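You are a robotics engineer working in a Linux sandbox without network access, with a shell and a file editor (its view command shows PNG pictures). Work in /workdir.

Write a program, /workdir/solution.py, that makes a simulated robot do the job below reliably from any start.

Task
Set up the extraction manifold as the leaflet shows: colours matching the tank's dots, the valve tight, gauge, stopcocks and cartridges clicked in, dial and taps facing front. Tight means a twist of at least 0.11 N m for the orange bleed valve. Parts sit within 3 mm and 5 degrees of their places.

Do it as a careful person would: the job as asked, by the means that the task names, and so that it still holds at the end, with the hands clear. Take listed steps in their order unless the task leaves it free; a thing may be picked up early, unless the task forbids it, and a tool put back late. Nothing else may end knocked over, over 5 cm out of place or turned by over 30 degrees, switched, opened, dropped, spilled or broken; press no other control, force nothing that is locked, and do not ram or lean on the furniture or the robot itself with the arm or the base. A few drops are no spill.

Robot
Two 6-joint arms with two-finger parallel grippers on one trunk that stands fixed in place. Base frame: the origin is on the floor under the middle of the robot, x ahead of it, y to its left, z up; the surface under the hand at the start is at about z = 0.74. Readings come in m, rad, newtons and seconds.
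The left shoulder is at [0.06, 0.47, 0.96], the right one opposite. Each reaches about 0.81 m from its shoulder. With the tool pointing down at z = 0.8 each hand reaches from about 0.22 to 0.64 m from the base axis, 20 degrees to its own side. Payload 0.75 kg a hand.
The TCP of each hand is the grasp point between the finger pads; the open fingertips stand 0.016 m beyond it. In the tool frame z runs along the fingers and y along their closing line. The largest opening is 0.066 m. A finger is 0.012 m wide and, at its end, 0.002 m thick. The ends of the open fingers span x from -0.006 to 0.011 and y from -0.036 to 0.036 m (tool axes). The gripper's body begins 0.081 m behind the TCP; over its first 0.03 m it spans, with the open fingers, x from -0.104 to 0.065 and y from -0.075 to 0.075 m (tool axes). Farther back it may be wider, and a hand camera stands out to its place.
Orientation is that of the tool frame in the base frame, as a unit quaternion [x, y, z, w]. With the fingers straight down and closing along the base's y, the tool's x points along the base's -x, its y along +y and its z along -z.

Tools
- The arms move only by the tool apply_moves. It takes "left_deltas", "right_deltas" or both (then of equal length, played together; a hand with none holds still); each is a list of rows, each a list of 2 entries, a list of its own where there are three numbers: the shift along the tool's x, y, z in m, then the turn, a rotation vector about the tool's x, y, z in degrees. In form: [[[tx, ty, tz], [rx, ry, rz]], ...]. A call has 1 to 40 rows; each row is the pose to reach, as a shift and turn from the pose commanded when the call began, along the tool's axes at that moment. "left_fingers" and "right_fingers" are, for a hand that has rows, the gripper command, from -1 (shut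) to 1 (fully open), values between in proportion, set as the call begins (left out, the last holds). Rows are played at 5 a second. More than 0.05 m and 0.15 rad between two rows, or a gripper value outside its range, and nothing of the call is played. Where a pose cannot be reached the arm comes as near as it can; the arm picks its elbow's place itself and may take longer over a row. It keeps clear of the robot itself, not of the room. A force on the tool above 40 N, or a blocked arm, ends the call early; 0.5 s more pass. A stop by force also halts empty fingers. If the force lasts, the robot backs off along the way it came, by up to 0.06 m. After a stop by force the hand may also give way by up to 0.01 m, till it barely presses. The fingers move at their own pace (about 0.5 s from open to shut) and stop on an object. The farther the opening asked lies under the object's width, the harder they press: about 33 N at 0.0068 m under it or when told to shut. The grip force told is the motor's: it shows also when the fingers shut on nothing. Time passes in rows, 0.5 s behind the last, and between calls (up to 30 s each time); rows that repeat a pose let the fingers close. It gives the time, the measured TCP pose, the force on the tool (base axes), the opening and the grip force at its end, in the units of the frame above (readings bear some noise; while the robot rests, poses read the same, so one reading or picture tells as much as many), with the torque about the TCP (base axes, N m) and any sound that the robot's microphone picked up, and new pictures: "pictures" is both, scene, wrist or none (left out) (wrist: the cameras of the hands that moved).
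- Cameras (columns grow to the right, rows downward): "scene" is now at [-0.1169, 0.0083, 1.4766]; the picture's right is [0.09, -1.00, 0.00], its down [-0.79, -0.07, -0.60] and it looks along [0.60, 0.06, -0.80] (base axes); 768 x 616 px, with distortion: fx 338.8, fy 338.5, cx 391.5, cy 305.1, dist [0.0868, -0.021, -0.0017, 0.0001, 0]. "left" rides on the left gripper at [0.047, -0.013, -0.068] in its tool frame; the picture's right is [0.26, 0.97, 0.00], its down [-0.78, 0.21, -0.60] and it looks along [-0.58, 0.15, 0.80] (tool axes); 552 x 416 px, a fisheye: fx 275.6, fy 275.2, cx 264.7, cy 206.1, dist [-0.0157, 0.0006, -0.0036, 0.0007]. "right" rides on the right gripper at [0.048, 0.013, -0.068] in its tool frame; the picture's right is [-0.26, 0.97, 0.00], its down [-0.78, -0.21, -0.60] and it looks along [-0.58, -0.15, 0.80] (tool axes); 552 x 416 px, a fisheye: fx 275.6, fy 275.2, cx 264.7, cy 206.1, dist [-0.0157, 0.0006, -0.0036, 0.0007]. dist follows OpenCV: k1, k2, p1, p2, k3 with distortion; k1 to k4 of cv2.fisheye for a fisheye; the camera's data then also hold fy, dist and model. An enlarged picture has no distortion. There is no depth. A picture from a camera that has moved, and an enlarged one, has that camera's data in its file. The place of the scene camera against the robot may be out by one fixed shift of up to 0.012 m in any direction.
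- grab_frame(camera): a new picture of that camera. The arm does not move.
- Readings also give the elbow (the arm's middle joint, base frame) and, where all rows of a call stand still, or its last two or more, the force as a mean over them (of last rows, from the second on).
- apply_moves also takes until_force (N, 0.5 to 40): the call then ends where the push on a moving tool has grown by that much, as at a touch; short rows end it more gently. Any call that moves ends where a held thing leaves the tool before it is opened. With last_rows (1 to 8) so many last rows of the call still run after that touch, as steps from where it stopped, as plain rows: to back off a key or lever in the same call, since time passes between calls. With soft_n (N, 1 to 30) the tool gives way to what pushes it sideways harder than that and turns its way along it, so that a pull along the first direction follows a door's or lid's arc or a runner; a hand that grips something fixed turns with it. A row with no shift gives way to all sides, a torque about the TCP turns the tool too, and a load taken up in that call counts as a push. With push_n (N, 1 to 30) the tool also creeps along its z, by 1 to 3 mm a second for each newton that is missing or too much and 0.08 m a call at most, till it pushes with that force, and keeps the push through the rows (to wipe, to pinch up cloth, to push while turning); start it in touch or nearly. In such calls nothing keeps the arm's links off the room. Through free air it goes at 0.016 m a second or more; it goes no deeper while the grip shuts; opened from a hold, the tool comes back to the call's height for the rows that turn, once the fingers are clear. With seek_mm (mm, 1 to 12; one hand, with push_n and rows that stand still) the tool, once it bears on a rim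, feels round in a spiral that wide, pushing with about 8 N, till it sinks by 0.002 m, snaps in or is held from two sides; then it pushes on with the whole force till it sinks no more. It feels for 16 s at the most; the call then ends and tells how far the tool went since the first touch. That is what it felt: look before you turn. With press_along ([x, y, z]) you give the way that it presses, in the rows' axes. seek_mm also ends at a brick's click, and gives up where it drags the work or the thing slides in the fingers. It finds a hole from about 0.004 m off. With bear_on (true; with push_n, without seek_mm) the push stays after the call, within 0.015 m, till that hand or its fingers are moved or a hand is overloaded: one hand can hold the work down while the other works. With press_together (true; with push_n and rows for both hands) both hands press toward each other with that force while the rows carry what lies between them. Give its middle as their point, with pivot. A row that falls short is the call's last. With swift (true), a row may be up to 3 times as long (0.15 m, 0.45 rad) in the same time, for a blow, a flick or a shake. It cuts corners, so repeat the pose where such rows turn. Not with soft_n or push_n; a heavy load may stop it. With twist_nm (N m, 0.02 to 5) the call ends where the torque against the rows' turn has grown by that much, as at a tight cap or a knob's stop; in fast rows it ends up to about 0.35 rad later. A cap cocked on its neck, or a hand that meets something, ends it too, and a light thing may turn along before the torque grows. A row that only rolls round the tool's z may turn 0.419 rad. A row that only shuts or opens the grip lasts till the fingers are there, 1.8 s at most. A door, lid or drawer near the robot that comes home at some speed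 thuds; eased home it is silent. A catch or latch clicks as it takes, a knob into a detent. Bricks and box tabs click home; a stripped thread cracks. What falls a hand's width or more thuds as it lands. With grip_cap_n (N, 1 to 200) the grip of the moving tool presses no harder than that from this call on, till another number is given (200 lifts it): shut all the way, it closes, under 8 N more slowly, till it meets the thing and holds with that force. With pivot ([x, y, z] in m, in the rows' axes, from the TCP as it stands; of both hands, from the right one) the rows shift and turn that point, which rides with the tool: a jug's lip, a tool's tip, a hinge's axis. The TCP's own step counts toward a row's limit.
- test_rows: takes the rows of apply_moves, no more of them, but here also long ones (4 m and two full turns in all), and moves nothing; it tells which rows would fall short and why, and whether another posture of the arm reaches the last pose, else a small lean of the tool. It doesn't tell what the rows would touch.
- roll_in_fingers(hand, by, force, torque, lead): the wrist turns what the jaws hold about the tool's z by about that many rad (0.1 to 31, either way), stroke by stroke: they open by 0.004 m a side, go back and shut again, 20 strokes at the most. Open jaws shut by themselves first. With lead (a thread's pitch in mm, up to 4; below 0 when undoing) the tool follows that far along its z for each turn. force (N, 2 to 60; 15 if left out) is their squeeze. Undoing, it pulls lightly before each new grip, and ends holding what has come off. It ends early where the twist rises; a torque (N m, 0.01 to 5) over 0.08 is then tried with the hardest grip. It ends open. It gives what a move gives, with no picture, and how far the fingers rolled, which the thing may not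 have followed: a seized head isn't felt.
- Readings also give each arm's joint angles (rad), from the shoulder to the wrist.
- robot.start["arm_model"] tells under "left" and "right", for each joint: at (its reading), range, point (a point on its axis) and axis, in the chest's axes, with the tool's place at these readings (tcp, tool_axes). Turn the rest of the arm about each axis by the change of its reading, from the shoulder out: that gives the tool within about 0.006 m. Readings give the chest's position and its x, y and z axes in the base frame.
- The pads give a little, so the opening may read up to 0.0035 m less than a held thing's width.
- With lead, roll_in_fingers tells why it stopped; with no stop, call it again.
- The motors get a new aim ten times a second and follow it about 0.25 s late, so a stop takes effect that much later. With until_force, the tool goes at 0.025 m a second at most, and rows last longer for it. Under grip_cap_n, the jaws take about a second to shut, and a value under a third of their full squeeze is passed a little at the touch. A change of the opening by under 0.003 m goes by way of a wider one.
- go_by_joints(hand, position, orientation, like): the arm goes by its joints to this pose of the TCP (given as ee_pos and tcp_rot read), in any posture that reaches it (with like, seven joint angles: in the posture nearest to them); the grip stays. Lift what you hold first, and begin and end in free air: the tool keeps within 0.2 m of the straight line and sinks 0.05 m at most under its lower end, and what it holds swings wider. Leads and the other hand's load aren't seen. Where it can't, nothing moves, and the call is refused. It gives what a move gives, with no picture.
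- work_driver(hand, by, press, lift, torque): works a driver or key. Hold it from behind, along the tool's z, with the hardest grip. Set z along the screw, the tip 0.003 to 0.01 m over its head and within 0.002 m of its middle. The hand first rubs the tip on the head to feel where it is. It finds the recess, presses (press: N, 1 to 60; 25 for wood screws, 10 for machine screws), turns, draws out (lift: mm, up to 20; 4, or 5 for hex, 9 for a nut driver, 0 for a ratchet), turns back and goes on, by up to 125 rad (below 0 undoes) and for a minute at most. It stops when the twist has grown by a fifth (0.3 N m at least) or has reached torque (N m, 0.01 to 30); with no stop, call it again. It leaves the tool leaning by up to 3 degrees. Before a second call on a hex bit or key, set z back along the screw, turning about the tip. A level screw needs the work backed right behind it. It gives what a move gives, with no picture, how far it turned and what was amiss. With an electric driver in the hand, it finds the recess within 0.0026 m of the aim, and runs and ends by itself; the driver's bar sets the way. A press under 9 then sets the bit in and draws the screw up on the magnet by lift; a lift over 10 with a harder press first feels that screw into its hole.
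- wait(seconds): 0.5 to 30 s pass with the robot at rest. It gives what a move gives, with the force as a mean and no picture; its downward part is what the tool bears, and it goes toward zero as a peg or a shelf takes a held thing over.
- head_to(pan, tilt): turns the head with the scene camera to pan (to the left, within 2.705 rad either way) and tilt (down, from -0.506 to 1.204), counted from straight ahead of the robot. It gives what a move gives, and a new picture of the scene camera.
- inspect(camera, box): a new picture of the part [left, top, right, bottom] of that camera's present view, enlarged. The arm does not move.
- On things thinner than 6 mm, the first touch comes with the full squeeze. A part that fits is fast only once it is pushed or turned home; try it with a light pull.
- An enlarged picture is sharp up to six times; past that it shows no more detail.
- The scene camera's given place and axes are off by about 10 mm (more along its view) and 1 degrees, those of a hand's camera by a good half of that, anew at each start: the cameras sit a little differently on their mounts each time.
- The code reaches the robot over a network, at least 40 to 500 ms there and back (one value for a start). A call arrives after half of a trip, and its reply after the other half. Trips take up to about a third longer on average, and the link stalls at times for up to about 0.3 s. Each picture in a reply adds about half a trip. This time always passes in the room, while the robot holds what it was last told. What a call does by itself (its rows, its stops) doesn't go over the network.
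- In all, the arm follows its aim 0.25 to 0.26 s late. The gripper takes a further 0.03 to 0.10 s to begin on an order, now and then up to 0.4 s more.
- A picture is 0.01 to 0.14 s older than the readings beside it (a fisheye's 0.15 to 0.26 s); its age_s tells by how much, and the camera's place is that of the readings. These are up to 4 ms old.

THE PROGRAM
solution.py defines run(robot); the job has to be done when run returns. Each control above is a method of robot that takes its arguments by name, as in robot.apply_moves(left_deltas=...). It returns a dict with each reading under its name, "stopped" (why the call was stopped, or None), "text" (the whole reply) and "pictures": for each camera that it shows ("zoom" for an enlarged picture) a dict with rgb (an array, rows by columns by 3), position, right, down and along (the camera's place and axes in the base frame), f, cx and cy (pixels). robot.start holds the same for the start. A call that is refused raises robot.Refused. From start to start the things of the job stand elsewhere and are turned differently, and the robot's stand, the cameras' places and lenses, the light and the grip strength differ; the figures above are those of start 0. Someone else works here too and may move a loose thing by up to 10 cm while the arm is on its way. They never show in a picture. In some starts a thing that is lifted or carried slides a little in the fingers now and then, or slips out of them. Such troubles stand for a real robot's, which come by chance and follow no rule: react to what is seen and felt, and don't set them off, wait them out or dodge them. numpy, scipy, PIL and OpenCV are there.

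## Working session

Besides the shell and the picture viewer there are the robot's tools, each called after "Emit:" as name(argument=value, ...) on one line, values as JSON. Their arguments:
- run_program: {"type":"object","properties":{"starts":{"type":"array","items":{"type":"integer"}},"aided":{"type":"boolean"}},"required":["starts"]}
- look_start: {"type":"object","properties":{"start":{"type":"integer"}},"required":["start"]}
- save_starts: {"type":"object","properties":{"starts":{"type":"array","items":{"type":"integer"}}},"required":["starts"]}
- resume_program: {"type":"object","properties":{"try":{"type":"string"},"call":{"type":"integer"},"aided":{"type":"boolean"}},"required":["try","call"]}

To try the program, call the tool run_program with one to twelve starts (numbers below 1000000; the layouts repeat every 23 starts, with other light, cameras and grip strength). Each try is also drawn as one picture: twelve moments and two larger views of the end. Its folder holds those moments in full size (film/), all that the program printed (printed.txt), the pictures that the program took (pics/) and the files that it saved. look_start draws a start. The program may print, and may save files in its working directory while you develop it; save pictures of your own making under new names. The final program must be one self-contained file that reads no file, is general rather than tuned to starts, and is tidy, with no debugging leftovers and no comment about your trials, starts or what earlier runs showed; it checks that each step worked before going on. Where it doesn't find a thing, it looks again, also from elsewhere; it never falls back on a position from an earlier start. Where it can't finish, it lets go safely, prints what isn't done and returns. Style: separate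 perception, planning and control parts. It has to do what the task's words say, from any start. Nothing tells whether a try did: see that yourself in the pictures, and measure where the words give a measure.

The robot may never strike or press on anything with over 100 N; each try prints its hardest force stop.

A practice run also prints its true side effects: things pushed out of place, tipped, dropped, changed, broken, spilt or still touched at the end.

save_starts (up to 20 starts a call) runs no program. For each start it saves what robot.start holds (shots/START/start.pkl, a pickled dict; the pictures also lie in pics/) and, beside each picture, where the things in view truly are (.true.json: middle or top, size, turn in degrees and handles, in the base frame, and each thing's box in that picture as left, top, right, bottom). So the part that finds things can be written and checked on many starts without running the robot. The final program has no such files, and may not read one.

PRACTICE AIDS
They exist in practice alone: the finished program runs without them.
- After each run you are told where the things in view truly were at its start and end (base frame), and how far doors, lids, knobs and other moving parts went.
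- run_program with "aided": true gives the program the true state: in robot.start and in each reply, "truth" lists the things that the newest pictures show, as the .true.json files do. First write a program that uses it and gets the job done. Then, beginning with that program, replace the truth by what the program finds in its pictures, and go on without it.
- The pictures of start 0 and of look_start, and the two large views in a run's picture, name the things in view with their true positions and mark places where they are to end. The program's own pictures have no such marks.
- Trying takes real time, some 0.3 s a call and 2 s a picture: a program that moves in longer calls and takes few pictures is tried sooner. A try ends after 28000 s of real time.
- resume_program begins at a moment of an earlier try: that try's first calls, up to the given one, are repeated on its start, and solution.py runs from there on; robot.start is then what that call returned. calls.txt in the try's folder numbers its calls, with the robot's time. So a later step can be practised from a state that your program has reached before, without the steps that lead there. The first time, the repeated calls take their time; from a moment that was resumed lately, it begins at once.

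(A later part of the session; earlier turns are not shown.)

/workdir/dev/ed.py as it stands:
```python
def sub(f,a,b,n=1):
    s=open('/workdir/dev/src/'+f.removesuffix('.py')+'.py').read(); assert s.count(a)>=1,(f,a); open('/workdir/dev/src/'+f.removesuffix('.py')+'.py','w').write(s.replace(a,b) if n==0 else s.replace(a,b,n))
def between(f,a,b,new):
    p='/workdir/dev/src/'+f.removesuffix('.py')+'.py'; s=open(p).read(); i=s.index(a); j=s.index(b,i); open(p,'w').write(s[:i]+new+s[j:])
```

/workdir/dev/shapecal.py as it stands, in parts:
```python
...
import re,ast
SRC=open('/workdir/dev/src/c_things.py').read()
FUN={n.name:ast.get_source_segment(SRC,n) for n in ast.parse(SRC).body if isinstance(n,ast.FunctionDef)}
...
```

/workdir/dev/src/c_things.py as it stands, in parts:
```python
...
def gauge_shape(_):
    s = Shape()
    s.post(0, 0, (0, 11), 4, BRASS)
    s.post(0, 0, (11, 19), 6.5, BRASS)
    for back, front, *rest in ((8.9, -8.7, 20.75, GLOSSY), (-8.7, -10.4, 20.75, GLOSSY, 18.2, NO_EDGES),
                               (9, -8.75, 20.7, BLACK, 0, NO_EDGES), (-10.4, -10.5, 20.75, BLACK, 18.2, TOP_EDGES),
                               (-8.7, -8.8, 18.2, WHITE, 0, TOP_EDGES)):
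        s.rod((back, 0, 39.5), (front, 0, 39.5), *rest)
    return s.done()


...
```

```bash
cd /workdir; python3 - <<'E'
import sys; sys.path.insert(0,'dev')
from ed import *
sub('c_things','''((8.9, -8.7, 20.75, GLOSSY), (-8.7, -10.4, 20.75, GLOSSY, 18.2, NO_EDGES),
                               (9, -8.75, 20.7, BLACK, 0, NO_EDGES), (-10.4, -10.5, 20.75, BLACK, 18.2, TOP_EDGES),
                               (-8.7, -8.8, 18.2, WHITE, 0, TOP_EDGES))''','''((8.9, -8.8, 20.85, GLOSSY), (-8.8, -10.4, 20.85, GLOSSY, 19, NO_EDGES),
                               (9, -8.85, 20.8, BLACK, 0, NO_EDGES), (-10.4, -10.5, 20.85, BLACK, 19, TOP_EDGES),
                               (-8.8, -8.9, 19, WHITE, 0, TOP_EDGES))''')
E
cat dev/t_find.py; cat dev/src/f_zfind.py
```

```text
exec(open('/workdir/dev/fake.py').read())
V=os.environ.get('V','')
def yaw_of(T):
    R=T[:3,:3]; return (math.atan2(R[1,0],R[0,0]) if abs(R[2,2])>.9 else math.atan2(R[1,2],R[0,2]))/DEG
_fit,_trial=Finder.fit,Finder.trial; rec={}; ims=[]
def fit(s,thing,view,place):
    f=_fit(s,thing,view,place); rec[thing]=f.support(thing)[0]
    if V and V in thing.name:
        print('      fit',thing.middle().round(3),'tilt %.0f yaw %.0f'%(angle_between(place[:3,2],EZ)/DEG,yaw_of(place)),'sup %.2f/%d'%f.support(thing),len(ims))
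        cv2.imwrite('/tmp/v%d.png'%len(ims),draw(view,[thing],s.world.scenery(),f)); ims.append('/tmp/v%d.png'%len(ims))
    return f
def trial(s,thing,view,point,last=None):
    b=_trial(s,thing,view,point,last); offers.setdefault(thing,[]).append(b[0])
    if V and V in thing.name: print('    trial',point.round(3),'%.0f'%b[0])
    return b
Finder.fit,Finder.trial=fit,trial
for k in [int(a) for a in sys.argv[1:]] or KS:
    r,w=fake_world(k); F=Finder(w); t0=time.time(); offers={}
    F.survey()
    ps={part_of(w,n):t for n,t in r.truth.items()}
    E={p:p.middle()-t['centre'] for p,t in ps.items() if p.found}; bias=np.median([e for p,e in E.items() if not p.bulky],0)
    print('==',k,'%.0fs'%(time.time()-t0),'pics',r.n,'bias',(bias/MM).round(0),*['%s %s'%(t.name,'%.2f'%rec[t] if t.found else 'NO') for t in (w.tank,w.tray,w.mat)],'min sup %.2f'%min(rec[p] for p in ps if p.found),'gauge',np.round(offers.get(w.parts['gauge',None],[])))
    for p,t in ps.items():
        if not p.found: print('  MISSING',p.name); continue
        e=(E[p]-bias*(not p.bulky))/MM; tilt=angle_between(p.world[:3,2],EZ)/DEG; dy=wrap((yaw_of(p.world)-90-t['yaw'])*DEG)/DEG
        if p.kind.name=='rack': dy=(dy+90)%180-90
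        if norm(e)>(45 if p.bulky else 5) or abs(tilt-t['tilt'])>6 or (abs(dy)>12 and not p.kind.round and t['tilt']<20): print('  ',p.name,'err',e.round(0),'tilt %.0f/%d'%(tilt,t['tilt']),'dyaw %.0f'%dy,'%.2f'%rec[p],np.round(offers[p]))
    sys.stdout.flush()
if ims: os.system('python3 /workdir/dev/mont.py /tmp/m.png 6 300 '+' '.join(ims[:24]))


class Finder:
    """Looks for things whose places are not known."""

    FIELD = np.array([(x, y, TABLE_TOP + z) for x in (0.22, 0.78) for y in (-0.75, 0.75) for z in (0, 0.1)])

    def __init__(self, world):
        self.world = world

    def allowed(self, points):
        """Where a thing may be: over the table, and short of the leaflet and the tub."""
        inside = (self.world.inland(points) > 10 * MM) & (points[..., 0] < 0.85)
        if self.world.tank.found:
            own = apply(inv(self.world.tank.world), points)[..., :2]
            inside &= ~((own > self.world.back.shape.low[:2]) & (own[..., 1:] < self.world.back.shape.high[1])).all(-1)
        return inside

    def floor(self, thing, points):
        """The height of what the thing would rest on at each point."""
        world, heights = self.world, np.full(len(points), TABLE_TOP)
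        if thing in (world.tank, world.tray, world.mat):
            return heights + (BOARD + thing.shape.low[2]) * (thing is not world.tank)
        for other in world.things(thing):
            if other in (world.tray, world.mat) or (other.bulky and other.attitudes and not thing.bulky):
                heights = np.maximum(heights, other.world[2, 3] + other.shape.deck(apply(inv(other.world), points)))
        return heights

    def settle(self, thing, place, eye):
        """The place, moved along the line of sight until the thing rests."""
        middle, lowest = apply(place, thing.shape.middle), apply(place, thing.shape.hull)[:, 2].min()
        levels = TABLE_TOP + np.arange(0.14, -0.001, -0.002)
        shifts = np.outer((levels - lowest) / (middle - eye)[2], middle - eye)
        feet = apply(place, thing.shape.hull[:8]) if thing.bulky else middle[None]
        floors = self.floor(thing, (shifts[:, None] + feet).reshape(-1, 3)).reshape(len(levels), -1).mean(1)
        level = floors[np.argmax(np.abs(floors - levels) < 1.01 * MM)] if not thing.bulky else floors[-3]
        return shifted(place, (middle - eye) * (level - lowest) / (middle - eye)[2])

    def merit(self, gain, share, place):
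        """The worth of a guess by what it explains. A part likelier stands than lies, and likeliest in a holder."""
        odds = 1.0 if place[2, 2] < 0.9 else 1.4 if self.world.in_holder(place) else 1.1
        return gain * abs(share) * odds

    def guesses(self, chart, thing, pixel, slide, every):
        """The thing's likeliest places round a pixel, the best first, each after how much it explains."""
        heart, eye, found = thing.shape.heart(thing.paint), chart.view.camera.world[:3, 3], []
        for R in thing.attitudes[::every]:
            height = TABLE_TOP + BOARD + R[2] @ heart - (thing.shape.hull @ R[2]).min()
            place = pose(chart.view.at_height(pixel, height) - R @ heart, R)
            found.append(chart.rate(thing, place, slide * thing.shape.reach))
        places = [place for _, _, place in sorted(found, key=lambda guess: -self.merit(*guess))]
        rests = [round(place[2, 2], 1) for place in places]
        places = [place for k, place in enumerate(places) if k < 12 // every or rests[k] not in rests[:k]]
        step = 1.9 / chart.span(1, places[0][:3, 3])
        found = [chart.rate(thing, self.settle(thing, place, eye), step) for place in places]
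        return sorted(found, key=lambda guess: -self.merit(*guess))

    def suppose(self, thing, place, camera):
        """Believe that the thing rests about here, as the camera saw it."""
        world = self.world
        world.put(thing, place, spread(1000, 60))
        middle = thing.middle()
        ray = pose(middle, frame_along(middle - camera.world[:3, 3]))
        across = 5 if thing.bulky else 1.5
        world.belief.observe(thing, camera, ray, ray, spread((across, across, 1000), 60))
        if not isinstance(thing, Part):
            doubt = spread((1000, 1000, 0.3), (0.1, 0.1, 4))
        elif thing.bulky:
            doubt = spread((1000, 1000, 4), (4, 4, 5))
        elif abs(place[2, 2]) > 0.9:
            doubt = spread((1000, 1000, 1), (1.5, 1.5, 10))
        else:
            doubt = spread((1000, 1000, 2), (12, 5, 8))
        level = pose(middle, frame_along(EZ, place[:3, 2]))
        world.belief.observe(thing, None, level, level, doubt)

    def fit(self, thing, view, place):
        self.suppose(thing, place, view.camera)
        return Fit(self.world.belief, [(view, [thing])], self.world.scenery()).hunt(500).run()

    def trial(self, thing, view, point, last=None):
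        """Fit the likeliest places round a point of a near view. Gives the best after its worth, if it is good enough.

        An attitude like that of the last place is favoured.
        """
        before, others = thing.world, [other for other in self.world.scenery() if other is not thing]
        grain = thing.shape.reach / (40 if thing.bulky else 25) * view.f / norm(point - view.camera.world[:3, 3])
        chart, tried, best = Chart(view, others, max(grain, 2)), [], (0, None)
        area = chart.span(MM, point) ** 2
        for gain, share, place in self.guesses(chart, thing, view.project(point), 0.2 if thing.bulky else 0.6, 1):
            if len(tried) == 4 or 3 * self.merit(gain / area, share, place) < best[0] or share < 0.03:
                break
            if all(norm(step_between(place, other) / [0.02, 0.02, 0.02, 0.45, 0.45, 0.45]) > 1 for other in tried):
                tried.append(place)
                fit = self.fit(thing, view, place)
                seen, (support, count) = inv(view.camera.world) @ thing.world, fit.support(thing)
                fit.undo()
                gain, share, _ = chart.rate(thing, view.camera.world @ seen)
                alike = last is not None and norm(step_between(last, place)[3:]) < 40 * DEG
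                worth = self.merit(gain / area, share, place) * (0.5 + support) * (1.2 if alike else 1)
                if share > 0.1 and support > 0.45 and count >= 12 and share + support > 0.8 and worth > best[0]:
                    best = worth, place
        thing.state, thing.found = before, False
        return best

    def pin(self, thing, view, point):
        """Believe the best place round a point of a near view, if it is good enough."""
        _, place = self.trial(thing, view, point, thing.world if thing.found else None)
        if place is not None:
            self.fit(thing, view, place).keep()
        return thing.found

    def leads(self, thing, camera, wide):
        """Near views of the places where a wide view suggests the thing, each with the point of its main paint."""
        chart = Chart(wide, self.world.scenery(), 3 if thing.bulky else 1.5)
        every = max(1, len(thing.attitudes) // 24)
        found = [self.guesses(chart, thing, pixel, 0.8, every)[0] for pixel in chart.spots(thing, self.allowed)]
        tried = []
        for _, share, place in sorted(found, key=lambda guess: -guess[0] * guess[1] ** 2):
            heart = apply(place, thing.shape.heart(thing.paint))
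            new = all(norm(heart - other) > 0.5 * thing.shape.reach for other in tried)
            if new and len(tried) < 4 and share > 0.05 and self.allowed(heart):
                tried.append(heart)
                view = self.world.eyes.zoom(camera, apply(place, thing.shape.hull), 30 * MM)
                if view:
                    yield view, heart

    def find(self, things, camera, wide):
        """Look for things that may be taken for one another. All are tried at all leads, and the best matches come first."""
        offers = [(self.trial(thing, view, heart)[0], thing, view, heart)
                  for thing in things for view, heart in self.leads(thing, camera, wide)]
        for worth, thing, view, heart in sorted(offers, key=lambda offer: -offer[0]):
            if worth > 0 and not thing.found:
                self.pin(thing, view, heart)

    def chart_table(self):
        world = self.world
        world.table.state, (x, y) = Chart(world.eyes.zoom('scene', self.FIELD), [], 3).table()
        world.table.shape = slab_shape((-x, x), (-y, y), (-40, 0), TABLE)

    def find_lost(self, camera, area):
        """Look over an area for all that is not found, the larger before the smaller."""
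        world = self.world
        groups = [[world.tank], world.of_kind('lid'), world.of_kind('rack'), [world.tray], [world.mat]]
        groups += [[part for part in world.parts.values() if part.paint == paint] for paint in (ORANGE, *COLOURS, GLOSSY)]
        groups = [[thing for thing in group if not thing.found] for group in groups]
        wide = any(groups) and world.eyes.zoom(camera, area)
        for group in groups if wide else []:
            self.find(group, camera, wide)

    def survey(self):
        """Find things from the scene camera: the tank first, then what is round it."""
        world = self.world
        if not world.tank.found:
            self.find([world.tank], 'scene', world.eyes.zoom('scene', self.FIELD))
            world.back.found = world.tank.found
        if world.tank.found:
            self.find_lost('scene', world.tank.world[:3, 3] + [[-0.22, -0.56, 0], [-0.22, 0.56, 0], [0.25, 0, 0.08]])
        self.find_lost('scene', self.FIELD)

    def review(self):
        """Check from the scene camera that the loose things are where they are believed to be; if not, seek them.

        The parts of its colour are sought anew with a lost one, for they may have been taken for it.
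        """
        world = self.world
        for thing in (world.tank, world.tray, world.mat):
            cases = [{thing: thing.slid(shift, shift / 3)} for shift in (0.5, 8, 45)]
            thing.found = thing.found and world.study([thing], ['scene'], cases=cases, besides=world.riders(thing), least=0.35)
        self.check_lid()
        loose = [part for part in world.parts.values() if part.parent is None and not part.fast]
        for part in loose:
            if part.found and not world.study([part], ['scene'], cases=[{part: part.slid(0.3, 1)}], least=0.35):
                world.lose(part)
        missed = [part.colour for part in loose if part.colour and not part.found]
        for part in loose:
            if part.colour in missed and not part.sure:
                world.lose(part)
        self.survey()

    def check_lid(self):
        """See whether the lid, once seated, is still in the tank."""
        world, lid = self.world, self.world.parts['lid', None]
        cases = [{world.tank: world.tank.slid(3, 1), lid: lid.moved(lid.world, (shift, shift, 2), 1)} for shift in (3, 15)]
        if lid.seated and world.study([lid, world.tank], ['scene'], cases=cases, besides=world.riders(lid)):
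            if world.misfit(lid)[0] < 6 * MM:
                world.accept(lid)
            else:
                lid.seated = False

    def try_seat(self, part):
        """Whether a lost part is seen in its seat."""
        world = self.world
        world.put(part, world.seat(part), spread(1000, 60))
        world.belief.observe(part, world.carrier(part)[0], part.world, part.world, spread((1, 1, 3), (2, 2, 15)))
        if not world.study([part], ['scene'], least=0.55):
            world.lose(part)
        return part.found
```

```bash
cd /workdir; cat dev/src/f_world.py; cat dev/t_valve.py
```

```text
class Thing(Frame):
    """A thing in the room. It is sought by its main paint, in each of its attitudes."""

    def __init__(self, name, shape, paint=None, attitudes=()):
        super().__init__(shape=shape)
        self.name, self.paint, self.attitudes, self.found = name, paint, attitudes, paint is None
        self.bulky = shape.reach > 0.1

    def points(self):
        return apply(self.world, self.shape.hull)

    def middle(self):
        return apply(self.world, self.shape.middle)

    def moved(self, place, shift, turn):
        """The covariance of the thing's pose if it moved by about so many mm and degrees in the axes of a place."""
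        A = carry(place, self.world)
        return A @ spread(shift, turn) @ A.T

    def slid(self, shift, turn):
        """The same, if it slid on what it stands on."""
        return self.moved(pose(self.middle()), (shift, shift, 0.1 + 0.02 * shift), (0.05, 0.05, turn))


class Part(Thing):
    """A thing that has a seat. It is fast once it has clicked or is tight, and sure once its attitude is beyond doubt."""

    def __init__(self, kind, colour=None):
        name = f'{COLOURS[colour]} {kind.name}' if colour else kind.name
        attitudes = [rot_z(yaw) @ rest for rest in kind.rests
                     for yaw in (Kind.HEADINGS[:1] if kind.round and abs(rest[2, 2]) > 0.9 else Kind.HEADINGS) * DEG]
        super().__init__(name, kind.shape(colour), colour or kind.paint, attitudes)
        self.kind, self.colour = kind, colour
        self.seated = self.fast = self.sure = False
        self.shunned, self.failures = [], 0

    def slipped(self, amount):
        """The covariance of the held part's pose if it slipped between the fingertips by about so many mm."""
        pinch = self.parent.world @ pose(FINGERTIP - EZ * Kind.DEPTH)
        rolled = self.moved(self.world, 0, (0, 0, 0 if self.kind.round or self.bulky else 4 * amount))
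        return self.moved(pinch, amount * np.array([1, 0.4, 1]), amount * np.array([1.5, 3, 1.5])) + rolled


class World:
    """All that is believed of the room, and the looks that improve it."""

    def __init__(self, link):
        start = link.robot.start
        self.belief = Belief()
        self.arms = {side: Arm(side, start, self.belief) for side in SIDES}
        link.listener = self.read
        self.camera = Frame()
        self.eyes = Eyes(link, {'scene': self.camera, **{side: arm.camera for side, arm in self.arms.items()}})
        self.table = Thing('table', slab_shape((-550, 550), (-900, 900), (-40, 0), TABLE))
        self.table.state = pose((0.55, 0, TABLE_TOP))
        self.stand = Thing('stand', slab_shape((-300, 185), (-700, 700), (700, 840), ROBOT))
        self.back = Thing('leaflet and tub', slab_shape((205, 400), (-480, 330), (0, 300), GLASS), GLASS)
        facing = [rot_z(yaw * DEG) for yaw in range(-40, 41, 10)]
        self.tank = Thing('tank', tank_shape(), WHITE, facing)
        self.tray = Thing('tray', tray_shape(), GREY, facing)
        self.mat = Thing('mat', mat_shape(), GREY, facing)
        self.back.parent = self.tank
        self.parts, self.in_work = {}, None
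        for kind in make_kinds().values():
            for colour in COLOURS if kind.name in ('tube', 'stopcock', 'cartridge') else [None]:
                self.parts[kind.name, colour] = Part(kind, colour)

    def things(self, besides=None):
        fixed = [self.table, self.stand, self.back, self.tank, self.tray, self.mat]
        return [thing for thing in fixed + list(self.parts.values()) if thing.found and thing is not besides]

    def scenery(self):
        return self.things() + [piece for arm in self.arms.values() for piece in arm.body]

    def of_kind(self, name):
        return [part for part in self.parts.values() if part.kind.name == name]

    def load(self, side):
        return next((part for part in self.parts.values() if part.parent is self.arms[side].tool), None)

    def holder(self, part):
        return next((side for side, arm in self.arms.items() if part.parent is arm.tool), None)

    def riders(self, thing):
        return [part for part in self.parts.values() if part is not thing and part.rides_on(thing)]

    def stuck(self, part):
        """Whether a part must stay in its seat: it is fast there, or a cartridge is fast on it."""
        return part.fast or (part.kind.clicks and bool(self.riders(part)))

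    def in_holder(self, place):
        return self.tray.found and np.linalg.norm(apply(self.tray.world, self.tray.shape.base) - place[:3, 3], axis=1).min() < 4 * MM

    def inland(self, points):
        """How far points are from the edge of the table; below zero beyond it."""
        return (self.table.shape.high - np.abs(apply(inv(self.table.world), points)))[..., :2].min(-1)

    def put(self, thing, place, cov):
        """Forget what was known of the thing's pose, and believe this."""
        thing.state, thing.parent, thing.found = place.copy(), None, True
        self.belief.doubt(thing, cov, keep=0)

    def lose(self, part):
        self.put(part, part.world, spread(100, 60))
        part.found = part.seated = part.sure = False

    def read(self, reply):
        for side, arm in self.arms.items():
            if f'{side}_ee_pos' in reply:
                arm.read(reply)
        for sound in reply['text'].partition('heard: ')[2].partition('\n')[0].split(', '):
            self.hear(sound)

    def hear(self, sound):
        """A snap is the part in work clicking in. A pop is a part coming loose: the stopcock under it, itself, or the nearest."""
        part = self.in_work
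        if sound == 'snap' and part:
            part.fast = True
        fast = [other for other in self.parts.values() if other.fast and other.kind.clicks]
        if sound == 'pop' and part and fast:
            under = self.carrier(part)[0]
            loose = under if under in fast else min(fast, key=lambda other: norm(other.world[:3, 3] - part.world[:3, 3]))
            self.belief.doubt(loose, spread(0.5, (1, 1, 6)))
            loose.fast = loose.seated = False

    def carrier(self, part):
        """What a part sits on in the end, and its pose there."""
        y, rack = SEATS.get(part.colour, 0), self.parts['rack', None]
        carrier, y, z = {
            'valve': (self.tank, PORT_Y, PORT_TOP - 11),
            'gauge': (self.tank, -PORT_Y, PORT_TOP - 11),
            'rack': (self.tank, 0, TANK_FLOOR),
            'tube': (rack, y * np.sign(rack.world[1, 1]), RACK_FLOOR),
            'lid': (self.tank, 0, RIM - LID_SKIRT),
            'stopcock': (self.parts['lid', None], y, LID_PORT - 5.8),
            'cartridge': (self.parts.get(('stopcock', part.colour)), 0, STOPCOCK_TOP - 7)}[part.kind.name]
        return carrier, pose((0, y * MM, z * MM))

    def seat(self, part):
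        carrier, local = self.carrier(part)
        return carrier.world @ local

    def misfit(self, part):
        """How far a part is off its seat: sideways, upward, in tilt and in turn."""
        D = inv(self.seat(part)) @ part.world
        turn = 0.0 if part.kind.round else min(wrap(math.atan2(D[1, 0], D[0, 0]) - part.kind.yaws), key=abs)
        return norm(apply(D, EZ * part.kind.depth / 2)[:2]), D[2, 3], angle_between(D[:3, 2], EZ), turn

    def as_seated(self, part, turn=0.0):
        """The part's pose in its seat if it faces as it does now, or is turned by so much."""
        D = inv(self.seat(part)) @ part.world
        return self.seat(part) @ pose(rotation=rot_z(math.atan2(D[1, 0], D[0, 0]) + turn))

    def accept(self, part):
        """The part is seated: it is where its seat lets it be, and rides on its carrier from now on."""
        carrier, wanted = self.carrier(part)[0], self.as_seated(part)
        play = {'rack': (3, 0.1), 'tube': (1, 1.5), 'lid': (0.8, 0.1)}.get(part.kind.name, (0.3, 0.7))
        self.belief.doubt(part, np.diag(step_between(part.world, wanted) / 2) ** 2)
        self.belief.observe(part, carrier, part.world, wanted, spread((play[0], play[0], 0.4), (play[1], play[1], 30)))
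        self.belief.attach(part, carrier)
        part.seated = True

    def study(self, targets, cameras, aim=None, cases=({},), besides=(), least=0.4):
        """Look at the targets, and at some things besides, and correct what is believed. False where they are not seen.

        Each case tells, as a covariance for each, how things may have moved unseen. The first cases are the likelier.
        """
        belief, sightings = self.belief, []
        aim = np.vstack([thing.points() for thing in targets]) if aim is None else aim
        for name in cameras:
            unsure = belief.between(targets[0], self.eyes.cameras[name], pose(aim.mean(0)))
            first, last = (math.sqrt((unsure + case.get(targets[0], 0)).diagonal()[:3].max()) for case in (cases[0], cases[-1]))
            view = self.eyes.zoom(name, aim, max(8 * MM + 2 * first, last))
            if view:
                sightings.append((view, [*targets, *besides, *(self.arms[name].fingers if name in self.arms else [])]))
        known, best = belief.cov, (least, None, None)
        for k, case in enumerate(cases):
            belief.cov = known.copy()
            for thing, cov in case.items():
                belief.doubt(thing, cov)
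            fit = Fit(belief, sightings, self.scenery()).hunt().run()
            first, *rest = (fit.support(thing) for thing in targets)
            worth = min([first[0]] + [1.5 * share for share, count in rest if count >= 12])
            worth -= 0.05 * k + 0.1 * max(fit.surprise() - 6, 0)
            fit.undo()
            if worth > best[0]:
                best = worth, fit, belief.cov
            if best[0] > 0.7:
                break
        belief.cov = best[2] if best[1] else known
        if best[1] is None:
            return False
        best[1].keep()
        if isinstance(targets[0], Part) and len(targets[0].kind.mistakes):
            self.turn_to_match(targets[0], best[1])
        return True

    def turn_to_match(self, part, fit):
        """An outline says little about the way a dial or a tap faces. Turn the part if its paints and edges show another."""
        turns, gains = np.r_[np.array([-15, 0, 15]) * DEG, part.kind.mistakes], 0
        for view, _ in fit.sightings:
            size = part.shape.reach * view.f / norm(part.middle() - view.camera.world[:3, 3])
            chart = Chart(view, [thing for thing in self.scenery() if thing is not part], max(size / 25, 1.5))
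            rates = [chart.rate(part, part.world @ pose(rotation=rot_z(turn)))[0] for turn in turns]
            gains = gains + np.array(rates) / chart.span(part.shape.reach, part.middle()) ** 2
        if gains.max() < gains[:3].max() + 0.12:
            return
        state, known = part.state, self.belief.cov.copy()
        self.belief.doubt(part, spread(3, (4, 4, 10)), keep=0)
        part.nudge(np.r_[0, 0, 0, EZ * turns[gains.argmax()]])
        turned = Fit(self.belief, fit.sightings, self.scenery()).hunt().run()
        if turned.support(part)[0] > fit.support(part)[0] - 0.02:
            turned.keep()
        else:
            turned.undo()
            part.state, self.belief.cov = state, known

    def study_fingers(self, side):
        """Learn how the hand's camera sits from where it sees the fingers."""
        arm = self.arms[side]
        aim = np.vstack([apply(finger.world, finger.shape.corners[0]) for finger in arm.fingers])
        fit = Fit(self.belief, [(self.eyes.zoom(side, aim, 12 * MM), arm.fingers)], arm.fingers).hunt(3000).run((20, 14, 9, 5, 4))
        fit.keep() if min(fit.support(finger)[0] for finger in arm.fingers) > 0.6 else fit.undo()
exec(open('/workdir/dev/t_yaw.py').read().split("if __name__")[0])
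class W(World):
    def __init__(s,things,body):
        s.belief=Belief(); s._t=things; s.body=body
        s.table,s.tank,s.tray,s.mat=(things[n] if n in things else Thing(n,mat_shape(),GREY) for n in ('table','tank','tray','mat'))
    def things(s,besides=None): return [t for t in s._t.values() if t is not besides]
    def scenery(s): return s.things()+s.body
ims=[]
for n in sys.argv[2:]:
    d,v,things,body=load('/workdir/runs/%s/view%03d.pkl'%(sys.argv[1],int(n))); w=W(things,body); F=Finder(w); thing=things[d['targets'][0]]
    for t in things.values(): t.found=True
    pixel=v.project(apply(thing.world,thing.shape.heart(thing.paint))); others=[o for o in w.scenery() if o is not thing]
    grain=thing.shape.reach/25*v.f/norm(v.at_height(pixel,TABLE_TOP)-v.camera.world[:3,3]); chart=Chart(v,others,max(grain,2)); k=0; tried=[]
    for gain,share,place in F.guesses(chart,thing,pixel,.6,1):
        if all(norm(step_between(place,o)/[.02,.02,.02,.45,.45,.45])>1 for o in tried):
            tried.append(place); F.suppose(thing,place,v.camera); fit=Fit(w.belief,[(v,[thing])],others+[thing]).hunt(500).run()
            g,sh,_=chart.rate(thing,thing.world); sup=fit.support(thing)[0]; u=chart.span(MM,thing.middle())**2
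            print(n,'tilt %.0f'%(angle_between(place[:3,2],EZ)/DEG),'g0 %.0f sh %.2f'%(gain/u,share),'-> tilt %.0f'%(angle_between(thing.world[:3,2],EZ)/DEG),'g %.0f sh %.2f sup %.2f'%(g/u,sh,sup),'worth %.0f'%(g/u*(.5+sup)*F.odds(thing,thing.world)))
            if len(tried)<=3: cv2.imwrite('/tmp/v%d.png'%len(ims),draw(v,[thing],others+[thing],fit)); ims.append('/tmp/v%d.png'%len(ims))
            fit.undo()
os.system('python3 /workdir/dev/mont.py /tmp/m.png 6 350 '+' '.join(ims))
```

```bash
cd /workdir; export OPENBLAS_NUM_THREADS=1; (python3 dev/t_find.py 47 49 50 53 56 79 0 24 2 > /tmp/fa.txt 2>&1 &) ; (python3 dev/t_find.py 3 4 5 29 7 31 32 33 34 > /tmp/fb.txt 2>&1 &); cat dev/src/i_job.py
```

```text
class Mover:
    """Takes the hands from place to place. While one works, the other waits at its side."""

    def __init__(self, link, planner):
        self.planner, self.world, self.parked = planner, planner.world, set()
        self.hands = {side: Hand(link, arm) for side, arm in self.world.arms.items()}

    def go(self, side, T, **options):
        """Take a hand to a pose. False where there is no free way."""
        hand = self.hands[side]
        path = self.planner.way(side, hand.angles_for(T))
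        if path:
            self.parked.discard(side)
            hand.follow(path, **options)
        return bool(path)

    def park(self, *sides):
        for side in sides:
            places = (pose([0.27, 0.42 * SIDES[side], z], leaning(0, 0.15)) for z in (1.03, 1.1))
            if side not in self.parked and not any(self.go(side, T) for T in places):
                raise Mishap('no free way to the side was found')
            self.parked.add(side)

    def travel(self, side, T, **options):
        """Take a hand to a pose, if need be by way of its side, once the other is out of the way."""
        self.park(*(other for other in SIDES if other != side))
        if not self.go(side, T, **options):
            self.park(side)
            if not self.go(side, T, **options):
                raise Mishap('no free way was found')

    def peer(self, side, point, distance, heading, lean):
        """Bring a hand's camera to look at a point, leaning more if need be. False where it cannot."""
        arm = self.world.arms[side]
        for more in (0, 0.15, 0.3, 0.45):
            R = leaning(heading, lean + more)
            T = pose(point - R @ (arm.camera.local[:3, 3] + unit([-0.12, 0, 1]) * distance), R)
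            goal = arm.angles_for(T)
            if arm.chain.room(goal) > 0.08 and self.planner.gap(side, T) > 15 * MM and self.planner.way(side, goal):
                self.travel(side, T)
                return True
        return False

    def get_clear(self, side):
        """From wherever a mishap left it, take a hand up and away."""
        hand, load = self.hands[side], self.world.load(side)
        if load and hand.arm.width < 1.5 * MM:
            self.world.lose(load)
        if self.world.load(side):
            hand.shift(EZ * float(np.clip(self.world.tank.world[2, 3] + 0.15 - load.points()[:, 2].min(), 0, load.kind.rise)))
        else:
            hand.grip(min(hand.arm.width + 8 * MM, WIDEST), grip_cap_n=200)
            hand.shift(-hand.arm.tool.world[:3, 2] * 35 * MM)
        hand.shift(EZ * 30 * MM)


class Scout:
    """Gets to know the room and the robot's own errors, and seeks what is lost."""

    def __init__(self, link, mover):
        self.link, self.mover, self.world, self.finder = link, mover, mover.world, Finder(mover.world)

    def prepare(self):
        world, eyes = self.world, self.world.eyes
        self.mover.park(*SIDES)
        picture = self.link.call('head_to', pan=0.0, tilt=0.88)['pictures']['scene']
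        world.put(world.camera, camera_pose(picture), spread((9, 9, 18), 0.7))
        eyes.balances['scene'] = eyes.zoom('scene', Finder.FIELD).balance([world.table])
        self.finder.chart_table()
        self.finder.survey()
        for side, hand in self.mover.hands.items():
            eyes.balances[side] = eyes.zoom(side, Finder.FIELD * [1, 0.25, 1] + EY * 0.3 * SIDES[side]).balance(world.scenery())
            for opening in (16 * MM, WIDEST):
                hand.grip(opening)
                world.study_fingers(side)
        if not world.tank.found:
            self.search(world.tank)
        for side in SIDES:
            self.calibrate(side)
        self.mover.park(*SIDES)
        self.finder.chart_table()
        world.back.state, world.back.parent = world.back.world, None

    def calibrate(self, side):
        """Look at known things from several postures, so that the arm's offsets come out."""
        world, s = self.world, SIDES[side]
        near = [thing for thing in ([world.mat, *world.of_kind('rack'), *world.of_kind('lid')] if s > 0 else [world.tray]) if thing.found]
        near = min(near, key=lambda thing: norm(thing.middle() - world.arms[side].chain.shoulder), default=world.tank)
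        for target, offset, distance, heading, lean in ((world.tank, (0, s * 0.05, 0.09), 0.25, -0.6, 0.6),
                                                        (world.tank, (0, s * 0.1, 0.09), 0.22, -1.3, 0.5),
                                                        (near, (0, 0, 0.06), 0.25, 0.2, 0.3)):
            if self.mover.peer(side, target.world[:3, 3] + offset, distance, s * heading, lean):
                upright = [part for part in world.parts.values() if part.found and part is not target and part.world[2, 2] > 0.9]
                cases = [{}, {world.arms[side].joints: np.eye(6) * (1.5 * DEG) ** 2}]
                world.study([target], [side], cases=cases, besides=upright * (target is near), least=0.45)

    def search(self, thing):
        """Look for a lost thing with the hands' cameras: where it was last, then all over the table."""
        world = self.world
        spots = [np.array([x, y, TABLE_TOP + 0.03]) for x in (0.36, 0.5, 0.64) for y in (-0.42, -0.21, 0, 0.21, 0.42)]
        for spot in sorted(spots, key=lambda spot: norm(spot - thing.world[:3, 3])):
            side = 'left' if spot[1] > 0 else 'right'
            outward = spot - world.arms[side].chain.shoulder
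            if self.mover.peer(side, spot, 0.32, math.atan2(outward[1], outward[0]), 0.1):
                self.finder.find_lost(side, spot + 0.13 * np.array([[-1, -1, 0], [-1, 1, 0], [1, -1, 0], [1, 1, 0]]))
            if thing.found:
                return
        raise Mishap('it is not found')


class Fitter:
    """What the hands do with a part. Each step raises a Mishap where it does not work."""

    HOVER, WATCH, ASKEW = 3.5 * MM, 14 * MM, 3 * DEG
    KNOB_OPENING, KNOB_GRIP, PITCH, THREAD, TIGHT = 34 * MM, 18, 1 * MM, 4 * MM, 0.11

    def __init__(self, mover, finder):
        self.mover, self.world, self.planner, self.hands, self.finder = mover, mover.world, mover.planner, mover.hands, finder
        self.attempt = None

    def approach(self, part, leg):
        """Bring the hand over a part and look at it. False where it lies otherwise than was planned for."""
        world, hand, planned = self.world, self.hands[leg.side], part.world @ leg.grasp
        self.attempt = leg.side, planned
        watch = shifted(planned, leg.taking.back + EZ * 20 * MM)
        if hand.chain.room(hand.arm.angles_for(watch)) < 0.02:
            watch = shifted(planned, leg.taking.back)
        self.mover.travel(leg.side, watch, **hand.fingers(leg.taking.opening))
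        near = [thing for thing in (world.tank, world.tray) if thing.found and Obstacles([thing]).gaps(part.points()).min() < 15 * MM]
        cases = [{part: part.slid(0.3, 1)}, {part: part.slid(0.3 if part.parent else 5, 10)}]
        trusted, least = part.sure or part.world[2, 2] > 0.9, 0.45 if part.sure or part.bulky else 0.55
        seen = trusted and world.study([part], [leg.side], cases=cases, besides=near + world.riders(part), least=least)
        if not (seen or world.stuck(part)):
            view = not part.bulky and world.eyes.zoom(leg.side, part.points(), 30 * MM)
            if not (view and self.finder.pin(part, view, apply(part.world, part.shape.heart(part.paint)))):
                world.lose(part)
                raise Mishap('it is not seen where it was')
        first, part.sure = not part.sure, True
        step, cost = step_between(planned, part.world @ leg.grasp), leg.taking.cost
        leg.taking = self.planner.leaving(leg.side, part, part.world @ leg.grasp, part.world, leg.width)
        as_planned = norm(step[:3]) < 6 * MM and norm(step[3:]) < 0.12 and leg.taking and leg.taking.cost < cost + 1
        return as_planned and not (first and self.in_seat(part))

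    def grasp(self, part, leg):
        hand = self.hands[leg.side]
        if abs(hand.arm.width - leg.taking.opening) > 2 * MM:
            hand.grip(leg.taking.opening)
        hand.arrive(part.world @ leg.grasp, leg.taking.back)
        hand.grip(0, grip_cap_n=200)
        if abs(hand.arm.width + PAD_GIVE - leg.width) > 2.5 * MM:
            part.sure = False
            raise Mishap('the fingers did not shut on it')
        self.world.belief.attach(part, hand.arm.tool)

    def take(self, part, leg):
        """Grasp a part and lift it. False where it then sits otherwise in the fingers than was planned for."""
        self.grasp(part, leg)
        if part.fast:
            raise Mishap('it has clicked in where it stood')
        lift = part.kind.rise if self.world.misfit(part)[0] < 20 * MM else 0
        self.hands[leg.side].shift(EZ * max(lift, Planner.LIFT))
        self.look_in_hand(part, [leg.side], (1, 4, 9))
        slip = step_between(leg.grasp, inv(part.local))
        return norm(slip[:3]) < 4 * MM and norm(slip[3:]) < 7 * DEG

    def look_in_hand(self, part, cameras, slips, carrier=None, mouth=None):
        """See how the part sits in the fingers, after one of these slips, and where its carrier is if one is given."""
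        targets = [part, carrier] if carrier else [part]
        cases = [{part: part.slipped(slip)} for slip in slips]
        if carrier:
            cases = [{**case, carrier: carrier.slid(0.3, 0.1)} for case in cases]
            cases.append({part: part.slipped(1), carrier: carrier.slid(6, 2)})
        aim = part.points() if mouth is None else np.vstack([part.points(), mouth])
        part.sure = self.world.study(targets, cameras, aim, cases, least=0.4 if mouth is None else 0.33)
        if not part.sure:
            raise Mishap('it is not seen in the fingers, or its seat is not')

    def bring(self, part, leg):
        """Carry the part until it hovers exactly over its spot. Gives the tool's pose for each height over that."""
        hand, carrier, drop = self.hands[leg.side], leg.spot.carrier, leg.spot.drop
        spot = Frame(inv(carrier.world) @ leg.spot.place, carrier) if carrier else Frame(leg.spot.place)
        depth, rise = (part.kind.depth, part.kind.rise) if carrier else (0, 30 * MM)

        def tool_at(height):
            return shifted(spot.world, EZ * height) @ inv(part.local)

        def look():
            mouth = apply(spot.world, [[0, 0, depth], [0, 0, depth - 8 * MM]])
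            self.look_in_hand(part, [leg.side, 'scene'] if carrier else [leg.side], (0.2, 1.5, 4, 9), carrier, mouth)
            if norm(step_between(hand.arm.tool.world, tool_at(0))[3:]) > 20 * DEG:
                raise Mishap('it has turned in the fingers')

        self.attempt = leg.side, tool_at(0)
        self.mover.travel(leg.side, tool_at(rise))
        if rise > depth + self.WATCH + 20 * MM:
            hand.follow(hand.line(tool_at(depth + self.WATCH + 10 * MM)))
        hand.arrive(tool_at(depth + self.WATCH), EZ * 10 * MM)
        look()
        leaving = self.planner.leaving(leg.side, part, tool_at(drop), shifted(spot.world, EZ * drop), leg.width)
        if not leaving or leaving.cost > 6:
            raise Mishap('there is no room for the hand as it holds the part')
        for attempt in range(5):
            hand.arrive(tool_at(depth + self.HOVER), EZ * 10 * MM)
            if attempt == 0 and carrier:
                look()
            if not carrier or norm((inv(spot.world) @ part.world)[:2, 3]) < 0.5 * MM:
                break
        return tool_at

    @staticmethod
    def lower(hand, tool_at, drop=0.0):
        """Let the part down until it bears lightly, or has only its drop to go. Gives how far short of that it stays."""
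        def height():
            return hand.arm.tool.world[2, 3] - tool_at(drop)[2, 3]

        aim, step = height(), 8 * MM
        while aim > (0 if drop else -5 * MM) and height() - aim < (3.5 if aim >= 0 else 1.5) * MM:
            aim, step = max(aim - step, 0) if aim > 0 else aim - 1.7 * MM, 14 * MM
            hand.stroke(hand.angles_for(tool_at(drop + aim)), free=False)
        return height()

    @staticmethod
    def click(hand, part, tool_at, aims):
        """Push a part until it snaps in: by small strokes to these heights (mm), which are gentlest, and then by feel."""
        for aim in () if part.fast else aims:
            hand.stroke(hand.angles_for(tool_at(aim * MM)), free=False)
            if part.fast or hand.arm.tool.world[2, 3] - tool_at(0)[2, 3] > 5.5 * MM:
                break
        for force in (9, 14):
            if not part.fast:
                hand.press(force, seek_mm=2.5)
        if not part.fast:
            raise Mishap('it did not click')

    def enter(self, hand, part, tool_at):
        """Put a stem into a port that does not click. If it bears on the rim, feel for the hole."""
        inside = part.kind.depth - 3.5 * MM
        if self.lower(hand, tool_at) > inside:
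            hand.arrive(tool_at(part.kind.depth + self.HOVER), EZ * 10 * MM)
            hand.press(8, seek_mm=2.5)
        if hand.arm.tool.world[2, 3] - tool_at(0)[2, 3] > inside:
            raise Mishap('it did not go down')

    def place(self, part, leg):
        hand, spot = self.hands[leg.side], leg.spot
        tool_at = self.bring(part, leg)
        if spot.final and part.kind.clicks:
            self.click(hand, part, tool_at, (2.5, 0, -1.5, -3, -5) if part.kind.name == 'cartridge' else ())
        elif spot.carrier and part.kind.name in ('valve', 'stopcock'):
            self.enter(hand, part, tool_at)
        elif self.lower(hand, tool_at, spot.drop) > (min(4 * MM, 0.4 * (part.kind.depth - spot.drop)) if spot.carrier else 10 * MM):
            raise Mishap('it did not go down')
        self.let_go(part, spot.carrier, max(hand.arm.tool.world[2, 3] - tool_at(0)[2, 3], 0) if spot.drop else 0)

    def let_go(self, part, carrier, fall=0.0):
        """Open the fingers, draw back, and see how the part stands after it has slid down so far."""
        world, side = self.world, self.world.holder(part)
        hand, width = self.hands[side], world.arms[side].width + PAD_GIVE
        world.belief.attach(part, None)
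        access = self.planner.leaving(side, part, hand.arm.tool.world, part.world, width)
        access = access or Access(width + 6 * MM, -hand.arm.tool.world[:3, 2] * Planner.BACK, 0)
        hand.grip(access.opening)
        part.state = shifted(part.state, -EZ * fall)
        hand.shift(access.back)
        cases = [{part: part.moved(part.world, shift, turn)} for shift, turn in ((1, (2, 2, 5)), (4, (8, 8, 15)))]
        if carrier:
            cases = [{**case, carrier: carrier.slid(0.7, 0.3)} for case in cases]
        besides = world.riders(part) + ([carrier] if carrier else [])
        if not (world.study([part], [side, 'scene'], cases=cases, besides=besides) or world.stuck(part)):
            world.lose(part)
            raise Mishap('it did not stay where it was put')

    def in_seat(self, part):
        """Whether the part is in its seat, though it may be turned there, or not be home."""
        aside, above, tilt, _ = self.world.misfit(part)
        if self.world.stuck(part):
            return aside < 10 * MM
        return aside < 2.2 * MM and abs(above) < (7 if part.name == 'valve' else 3) * MM and tilt < 4.5 * DEG

    def press_home(self, part, leg):
        """Turn a part that stands in its seat as the leg says, and click it in."""
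        hand = self.hands[leg.side]
        self.grasp(part, leg)
        turn = step_between(part.world, leg.spot.place)[5]
        turns = np.linspace(0, turn, math.ceil(abs(turn) / (8 * DEG)) + 1)
        tools = np.array([part.world @ pose(rotation=rot_z(some)) @ inv(part.local) for some in turns])
        if abs(turn) > self.ASKEW:
            hand.follow(hand.angles_for(tools[1:]))
            hand.stroke(hand.angles_for(tools[-1]), free=False)
        faced = hand.arm.tool.world
        self.click(hand, part, lambda height: shifted(faced, EZ * height), (-1.5, -3))
        self.let_go(part, leg.spot.carrier)

    def tighten(self, valve):
        """Turn the valve down stroke by stroke. The grip is light, so that it slips soon after the valve is tight.

        Two idle strokes tell how much of the twist is the arm's own friction. The others drag the tank a little, so there
        is a look after every few, and the next ones draw it back.
        """
        world, idle, twists, self.attempt = self.world, [], [], None
        side, arc = self.planner.swing(valve, self.KNOB_OPENING)
        if side is None or len(arc) < 6:
            raise Mishap('there is no room to turn it')
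        hand, sink = self.hands[side], (len(arc) - 2) * 5 / 360 * self.PITCH

        def look():
            sunk = valve.moved(valve.world, (0.3, 0.3, 2), 1)
            cases = [{world.tank: world.tank.slid(shift, shift / 3), valve: sunk} for shift in (1, 6)]
            if not world.study([valve, world.tank], [side, 'scene'], valve.points(), cases):
                world.lose(valve)
                raise Mishap('it is not seen in its port')
            return world.misfit(valve)[1]

        def sweep(origin, pull):
            tools = origin @ arc[1::2]
            tools[:, :3, 3] += np.linspace(0, pull, len(tools))
            reply = hand.follow(hand.angles_for(tools), rest=3)
            along = hand.arm.tool.world[:3, 2]
            return reply[f'{side}_wrist_torque'] @ along / along[2]

        def turn(origin, pull):
            hand.grip(0, grip_cap_n=self.KNOB_GRIP)
            if abs(hand.arm.width + PAD_GIVE - valve.kind.widths[0]) > 3 * MM:
                raise Mishap('the fingers did not shut on it')
            twists.append(sweep(origin, pull) - np.mean(idle))
            hand.grip(self.KNOB_OPENING, grip_cap_n=200)

        def done():
            beyond, last = (len(twists) * sink - thread) / self.PITCH, np.array(twists[-3:]) - self.TIGHT
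            return beyond > 2.5 or (beyond > 0.15 and len(last) == 3 and last.min() > 0 and last.mean() > 0.04)

        world.belief.attach(valve, world.tank)
        self.mover.travel(side, shifted(pose(valve.world[:3, 3]) @ arc[0], EZ * 30 * MM), **hand.fingers(self.KNOB_OPENING))
        left = look()
        thread = self.THREAD if left > 1.2 * MM else self.PITCH / 2
        home = Frame(inv(world.camera.world) @ world.seat(valve), world.camera)
        while not done():
            pull = np.clip((home.world - world.seat(valve))[:3, 3] * [1, 1, 0] / 4, -1.5 * MM, 1.5 * MM)
            for k in range(4):
                origin = pose(world.seat(valve)[:3, 3] + EZ * (max(thread - len(twists) * sink, 0) - MM))
                if k == 0:
                    hand.arrive(origin @ arc[0], EZ * 30 * MM)
                else:
                    hand.follow(hand.angles_for(origin @ arc[-3:1:-2]))
                    hand.stroke(hand.angles_for(origin @ arc[0]))
                if len(idle) < 2:
                    idle.append(sweep(origin, pull))
                else:
                    turn(origin, pull)
                if done():
                    break
            hand.shift(EZ * 30 * MM)
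            left = look()
        valve.fast = left < 1.5 * MM and max(np.median(twists[-3:]), np.median(twists[-7:])) > self.TIGHT
        if not valve.fast:
            raise Mishap('it did not get tight')

    def put_away(self, part):
        """Set a held part down gently on the free table, and leave it there."""
        side, T = self.world.holder(part), self.planner.aside(part)
        if T is None:
            raise Mishap('no place to set it down was found')
        self.mover.travel(side, shifted(T, EZ * 35 * MM))
        self.lower(self.hands[side], lambda height: shifted(T, EZ * height))
        self.world.lose(part)
        self.mover.get_clear(side)
        self.mover.park(side)


# ======================================================================================
# The job
# ======================================================================================


class Job:
    """Fits the parts in the leaflet's order. Each step is chosen by the part's state, so that a mishap is made good."""

    ORDER = ('valve', 'gauge', 'rack', 'tube', 'lid', 'stopcock', 'cartridge')
    MISHAPS, STEPS = 6, 30

    def __init__(self, robot):
        link = Link(robot)
        self.world = World(link)
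        self.planner = Planner(self.world)
        self.mover = Mover(link, self.planner)
        self.scout = Scout(link, self.mover)
        self.fitter = Fitter(self.mover, self.scout.finder)

    def step(self, part):
        world, fitter = self.world, self.fitter
        if not part.found:
            return self.scout.search(part)
        held = world.holder(part)
        there = not held and part.sure and fitter.in_seat(part)
        if there and part.name == 'valve' and not part.fast:
            return fitter.tighten(part)
        home = there and (part.fast or not part.kind.clicks)
        if home and abs(world.misfit(part)[3]) < fitter.ASKEW:
            return world.accept(part)
        settled = not held and part.kind.clicks and fitter.in_seat(part)
        leg = self.planner.twist(part) if settled else self.planner.leg(part)
        if leg is None:
            raise Mishap('no way to grasp and place it was found')
        if held:
            fitter.place(part, leg)
        elif fitter.approach(part, leg):
            if settled:
                fitter.press_home(part, leg)
            elif fitter.take(part, leg):
                fitter.place(part, leg)
        return None

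    def recover(self, part, mishaps):
        """After a mishap. A part that is still held is lifted for one more try; else the hands clear the view for a review."""
        world = self.world
        if self.fitter.attempt:
            part.shunned.append(self.fitter.attempt)
        self.fitter.attempt = None
        was_near = world.misfit(part)[0] < 20 * MM
        if world.holder(part) and world.stuck(part):
            self.fitter.let_go(part, world.carrier(part)[0])
        busy = [side for side in SIDES if side not in self.mover.parked]
        for side in busy:
            self.mover.get_clear(side)
        if world.holder(part) and mishaps == 1:
            return
        self.mover.park(*busy)
        if world.holder(part) and mishaps > 2 and (not part.sure or self.planner.leg(part) is None):
            self.fitter.put_away(part)
        if was_near and not part.found:
            self.scout.finder.try_seat(part)
        self.scout.finder.review()

    def install(self, part):
        self.world.in_work, mishaps, upset = part, 0, False
        for _ in range(self.STEPS):
            try:
                if upset:
                    self.recover(part, mishaps)
                    upset = False
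                if mishaps < self.MISHAPS:
                    self.step(part)
            except Mishap as mishap:
                print(f'{part.name}: {mishap}')
                mishaps, upset = mishaps + 1, True
            if part.seated or mishaps >= self.MISHAPS + 3 * upset:
                break
        if not part.seated:
            part.failures += 1
            self.withdraw()

    def withdraw(self):
        """Put down what is held, and take the hands to their sides."""
        for side, _ in itertools.product(SIDES, range(5)):
            try:
                if self.world.load(side):
                    self.fitter.put_away(self.world.load(side))
                self.mover.park(side)
            except Mishap as mishap:
                print(f'{side} hand: {mishap}')

    def complete(self, parts):
        for part in parts:
            if not part.seated and part.failures < 2:
                self.install(part)

    def work(self):
        self.scout.prepare()
        earlier = []
        for name in self.ORDER:
            parts = self.planner.order(self.world.of_kind(name))
            for part in parts + parts:
                self.complete([part, *earlier])
            earlier += parts
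            if not all(part.seated for part in earlier):
                return
        self.mover.park(*SIDES)
        self.scout.finder.check_lid()
        self.complete(earlier)

    def run(self):
        try:
            self.work()
        except (Mishap, np.linalg.LinAlgError) as mishap:
            print(f'Stopped: {mishap}')
        self.withdraw()
        undone = [part.name for part in self.world.parts.values() if not part.seated]
        print('Not done: ' + ', '.join(undone) if undone else 'The manifold is set up.')


def run(robot):
    Job(robot).run()
```

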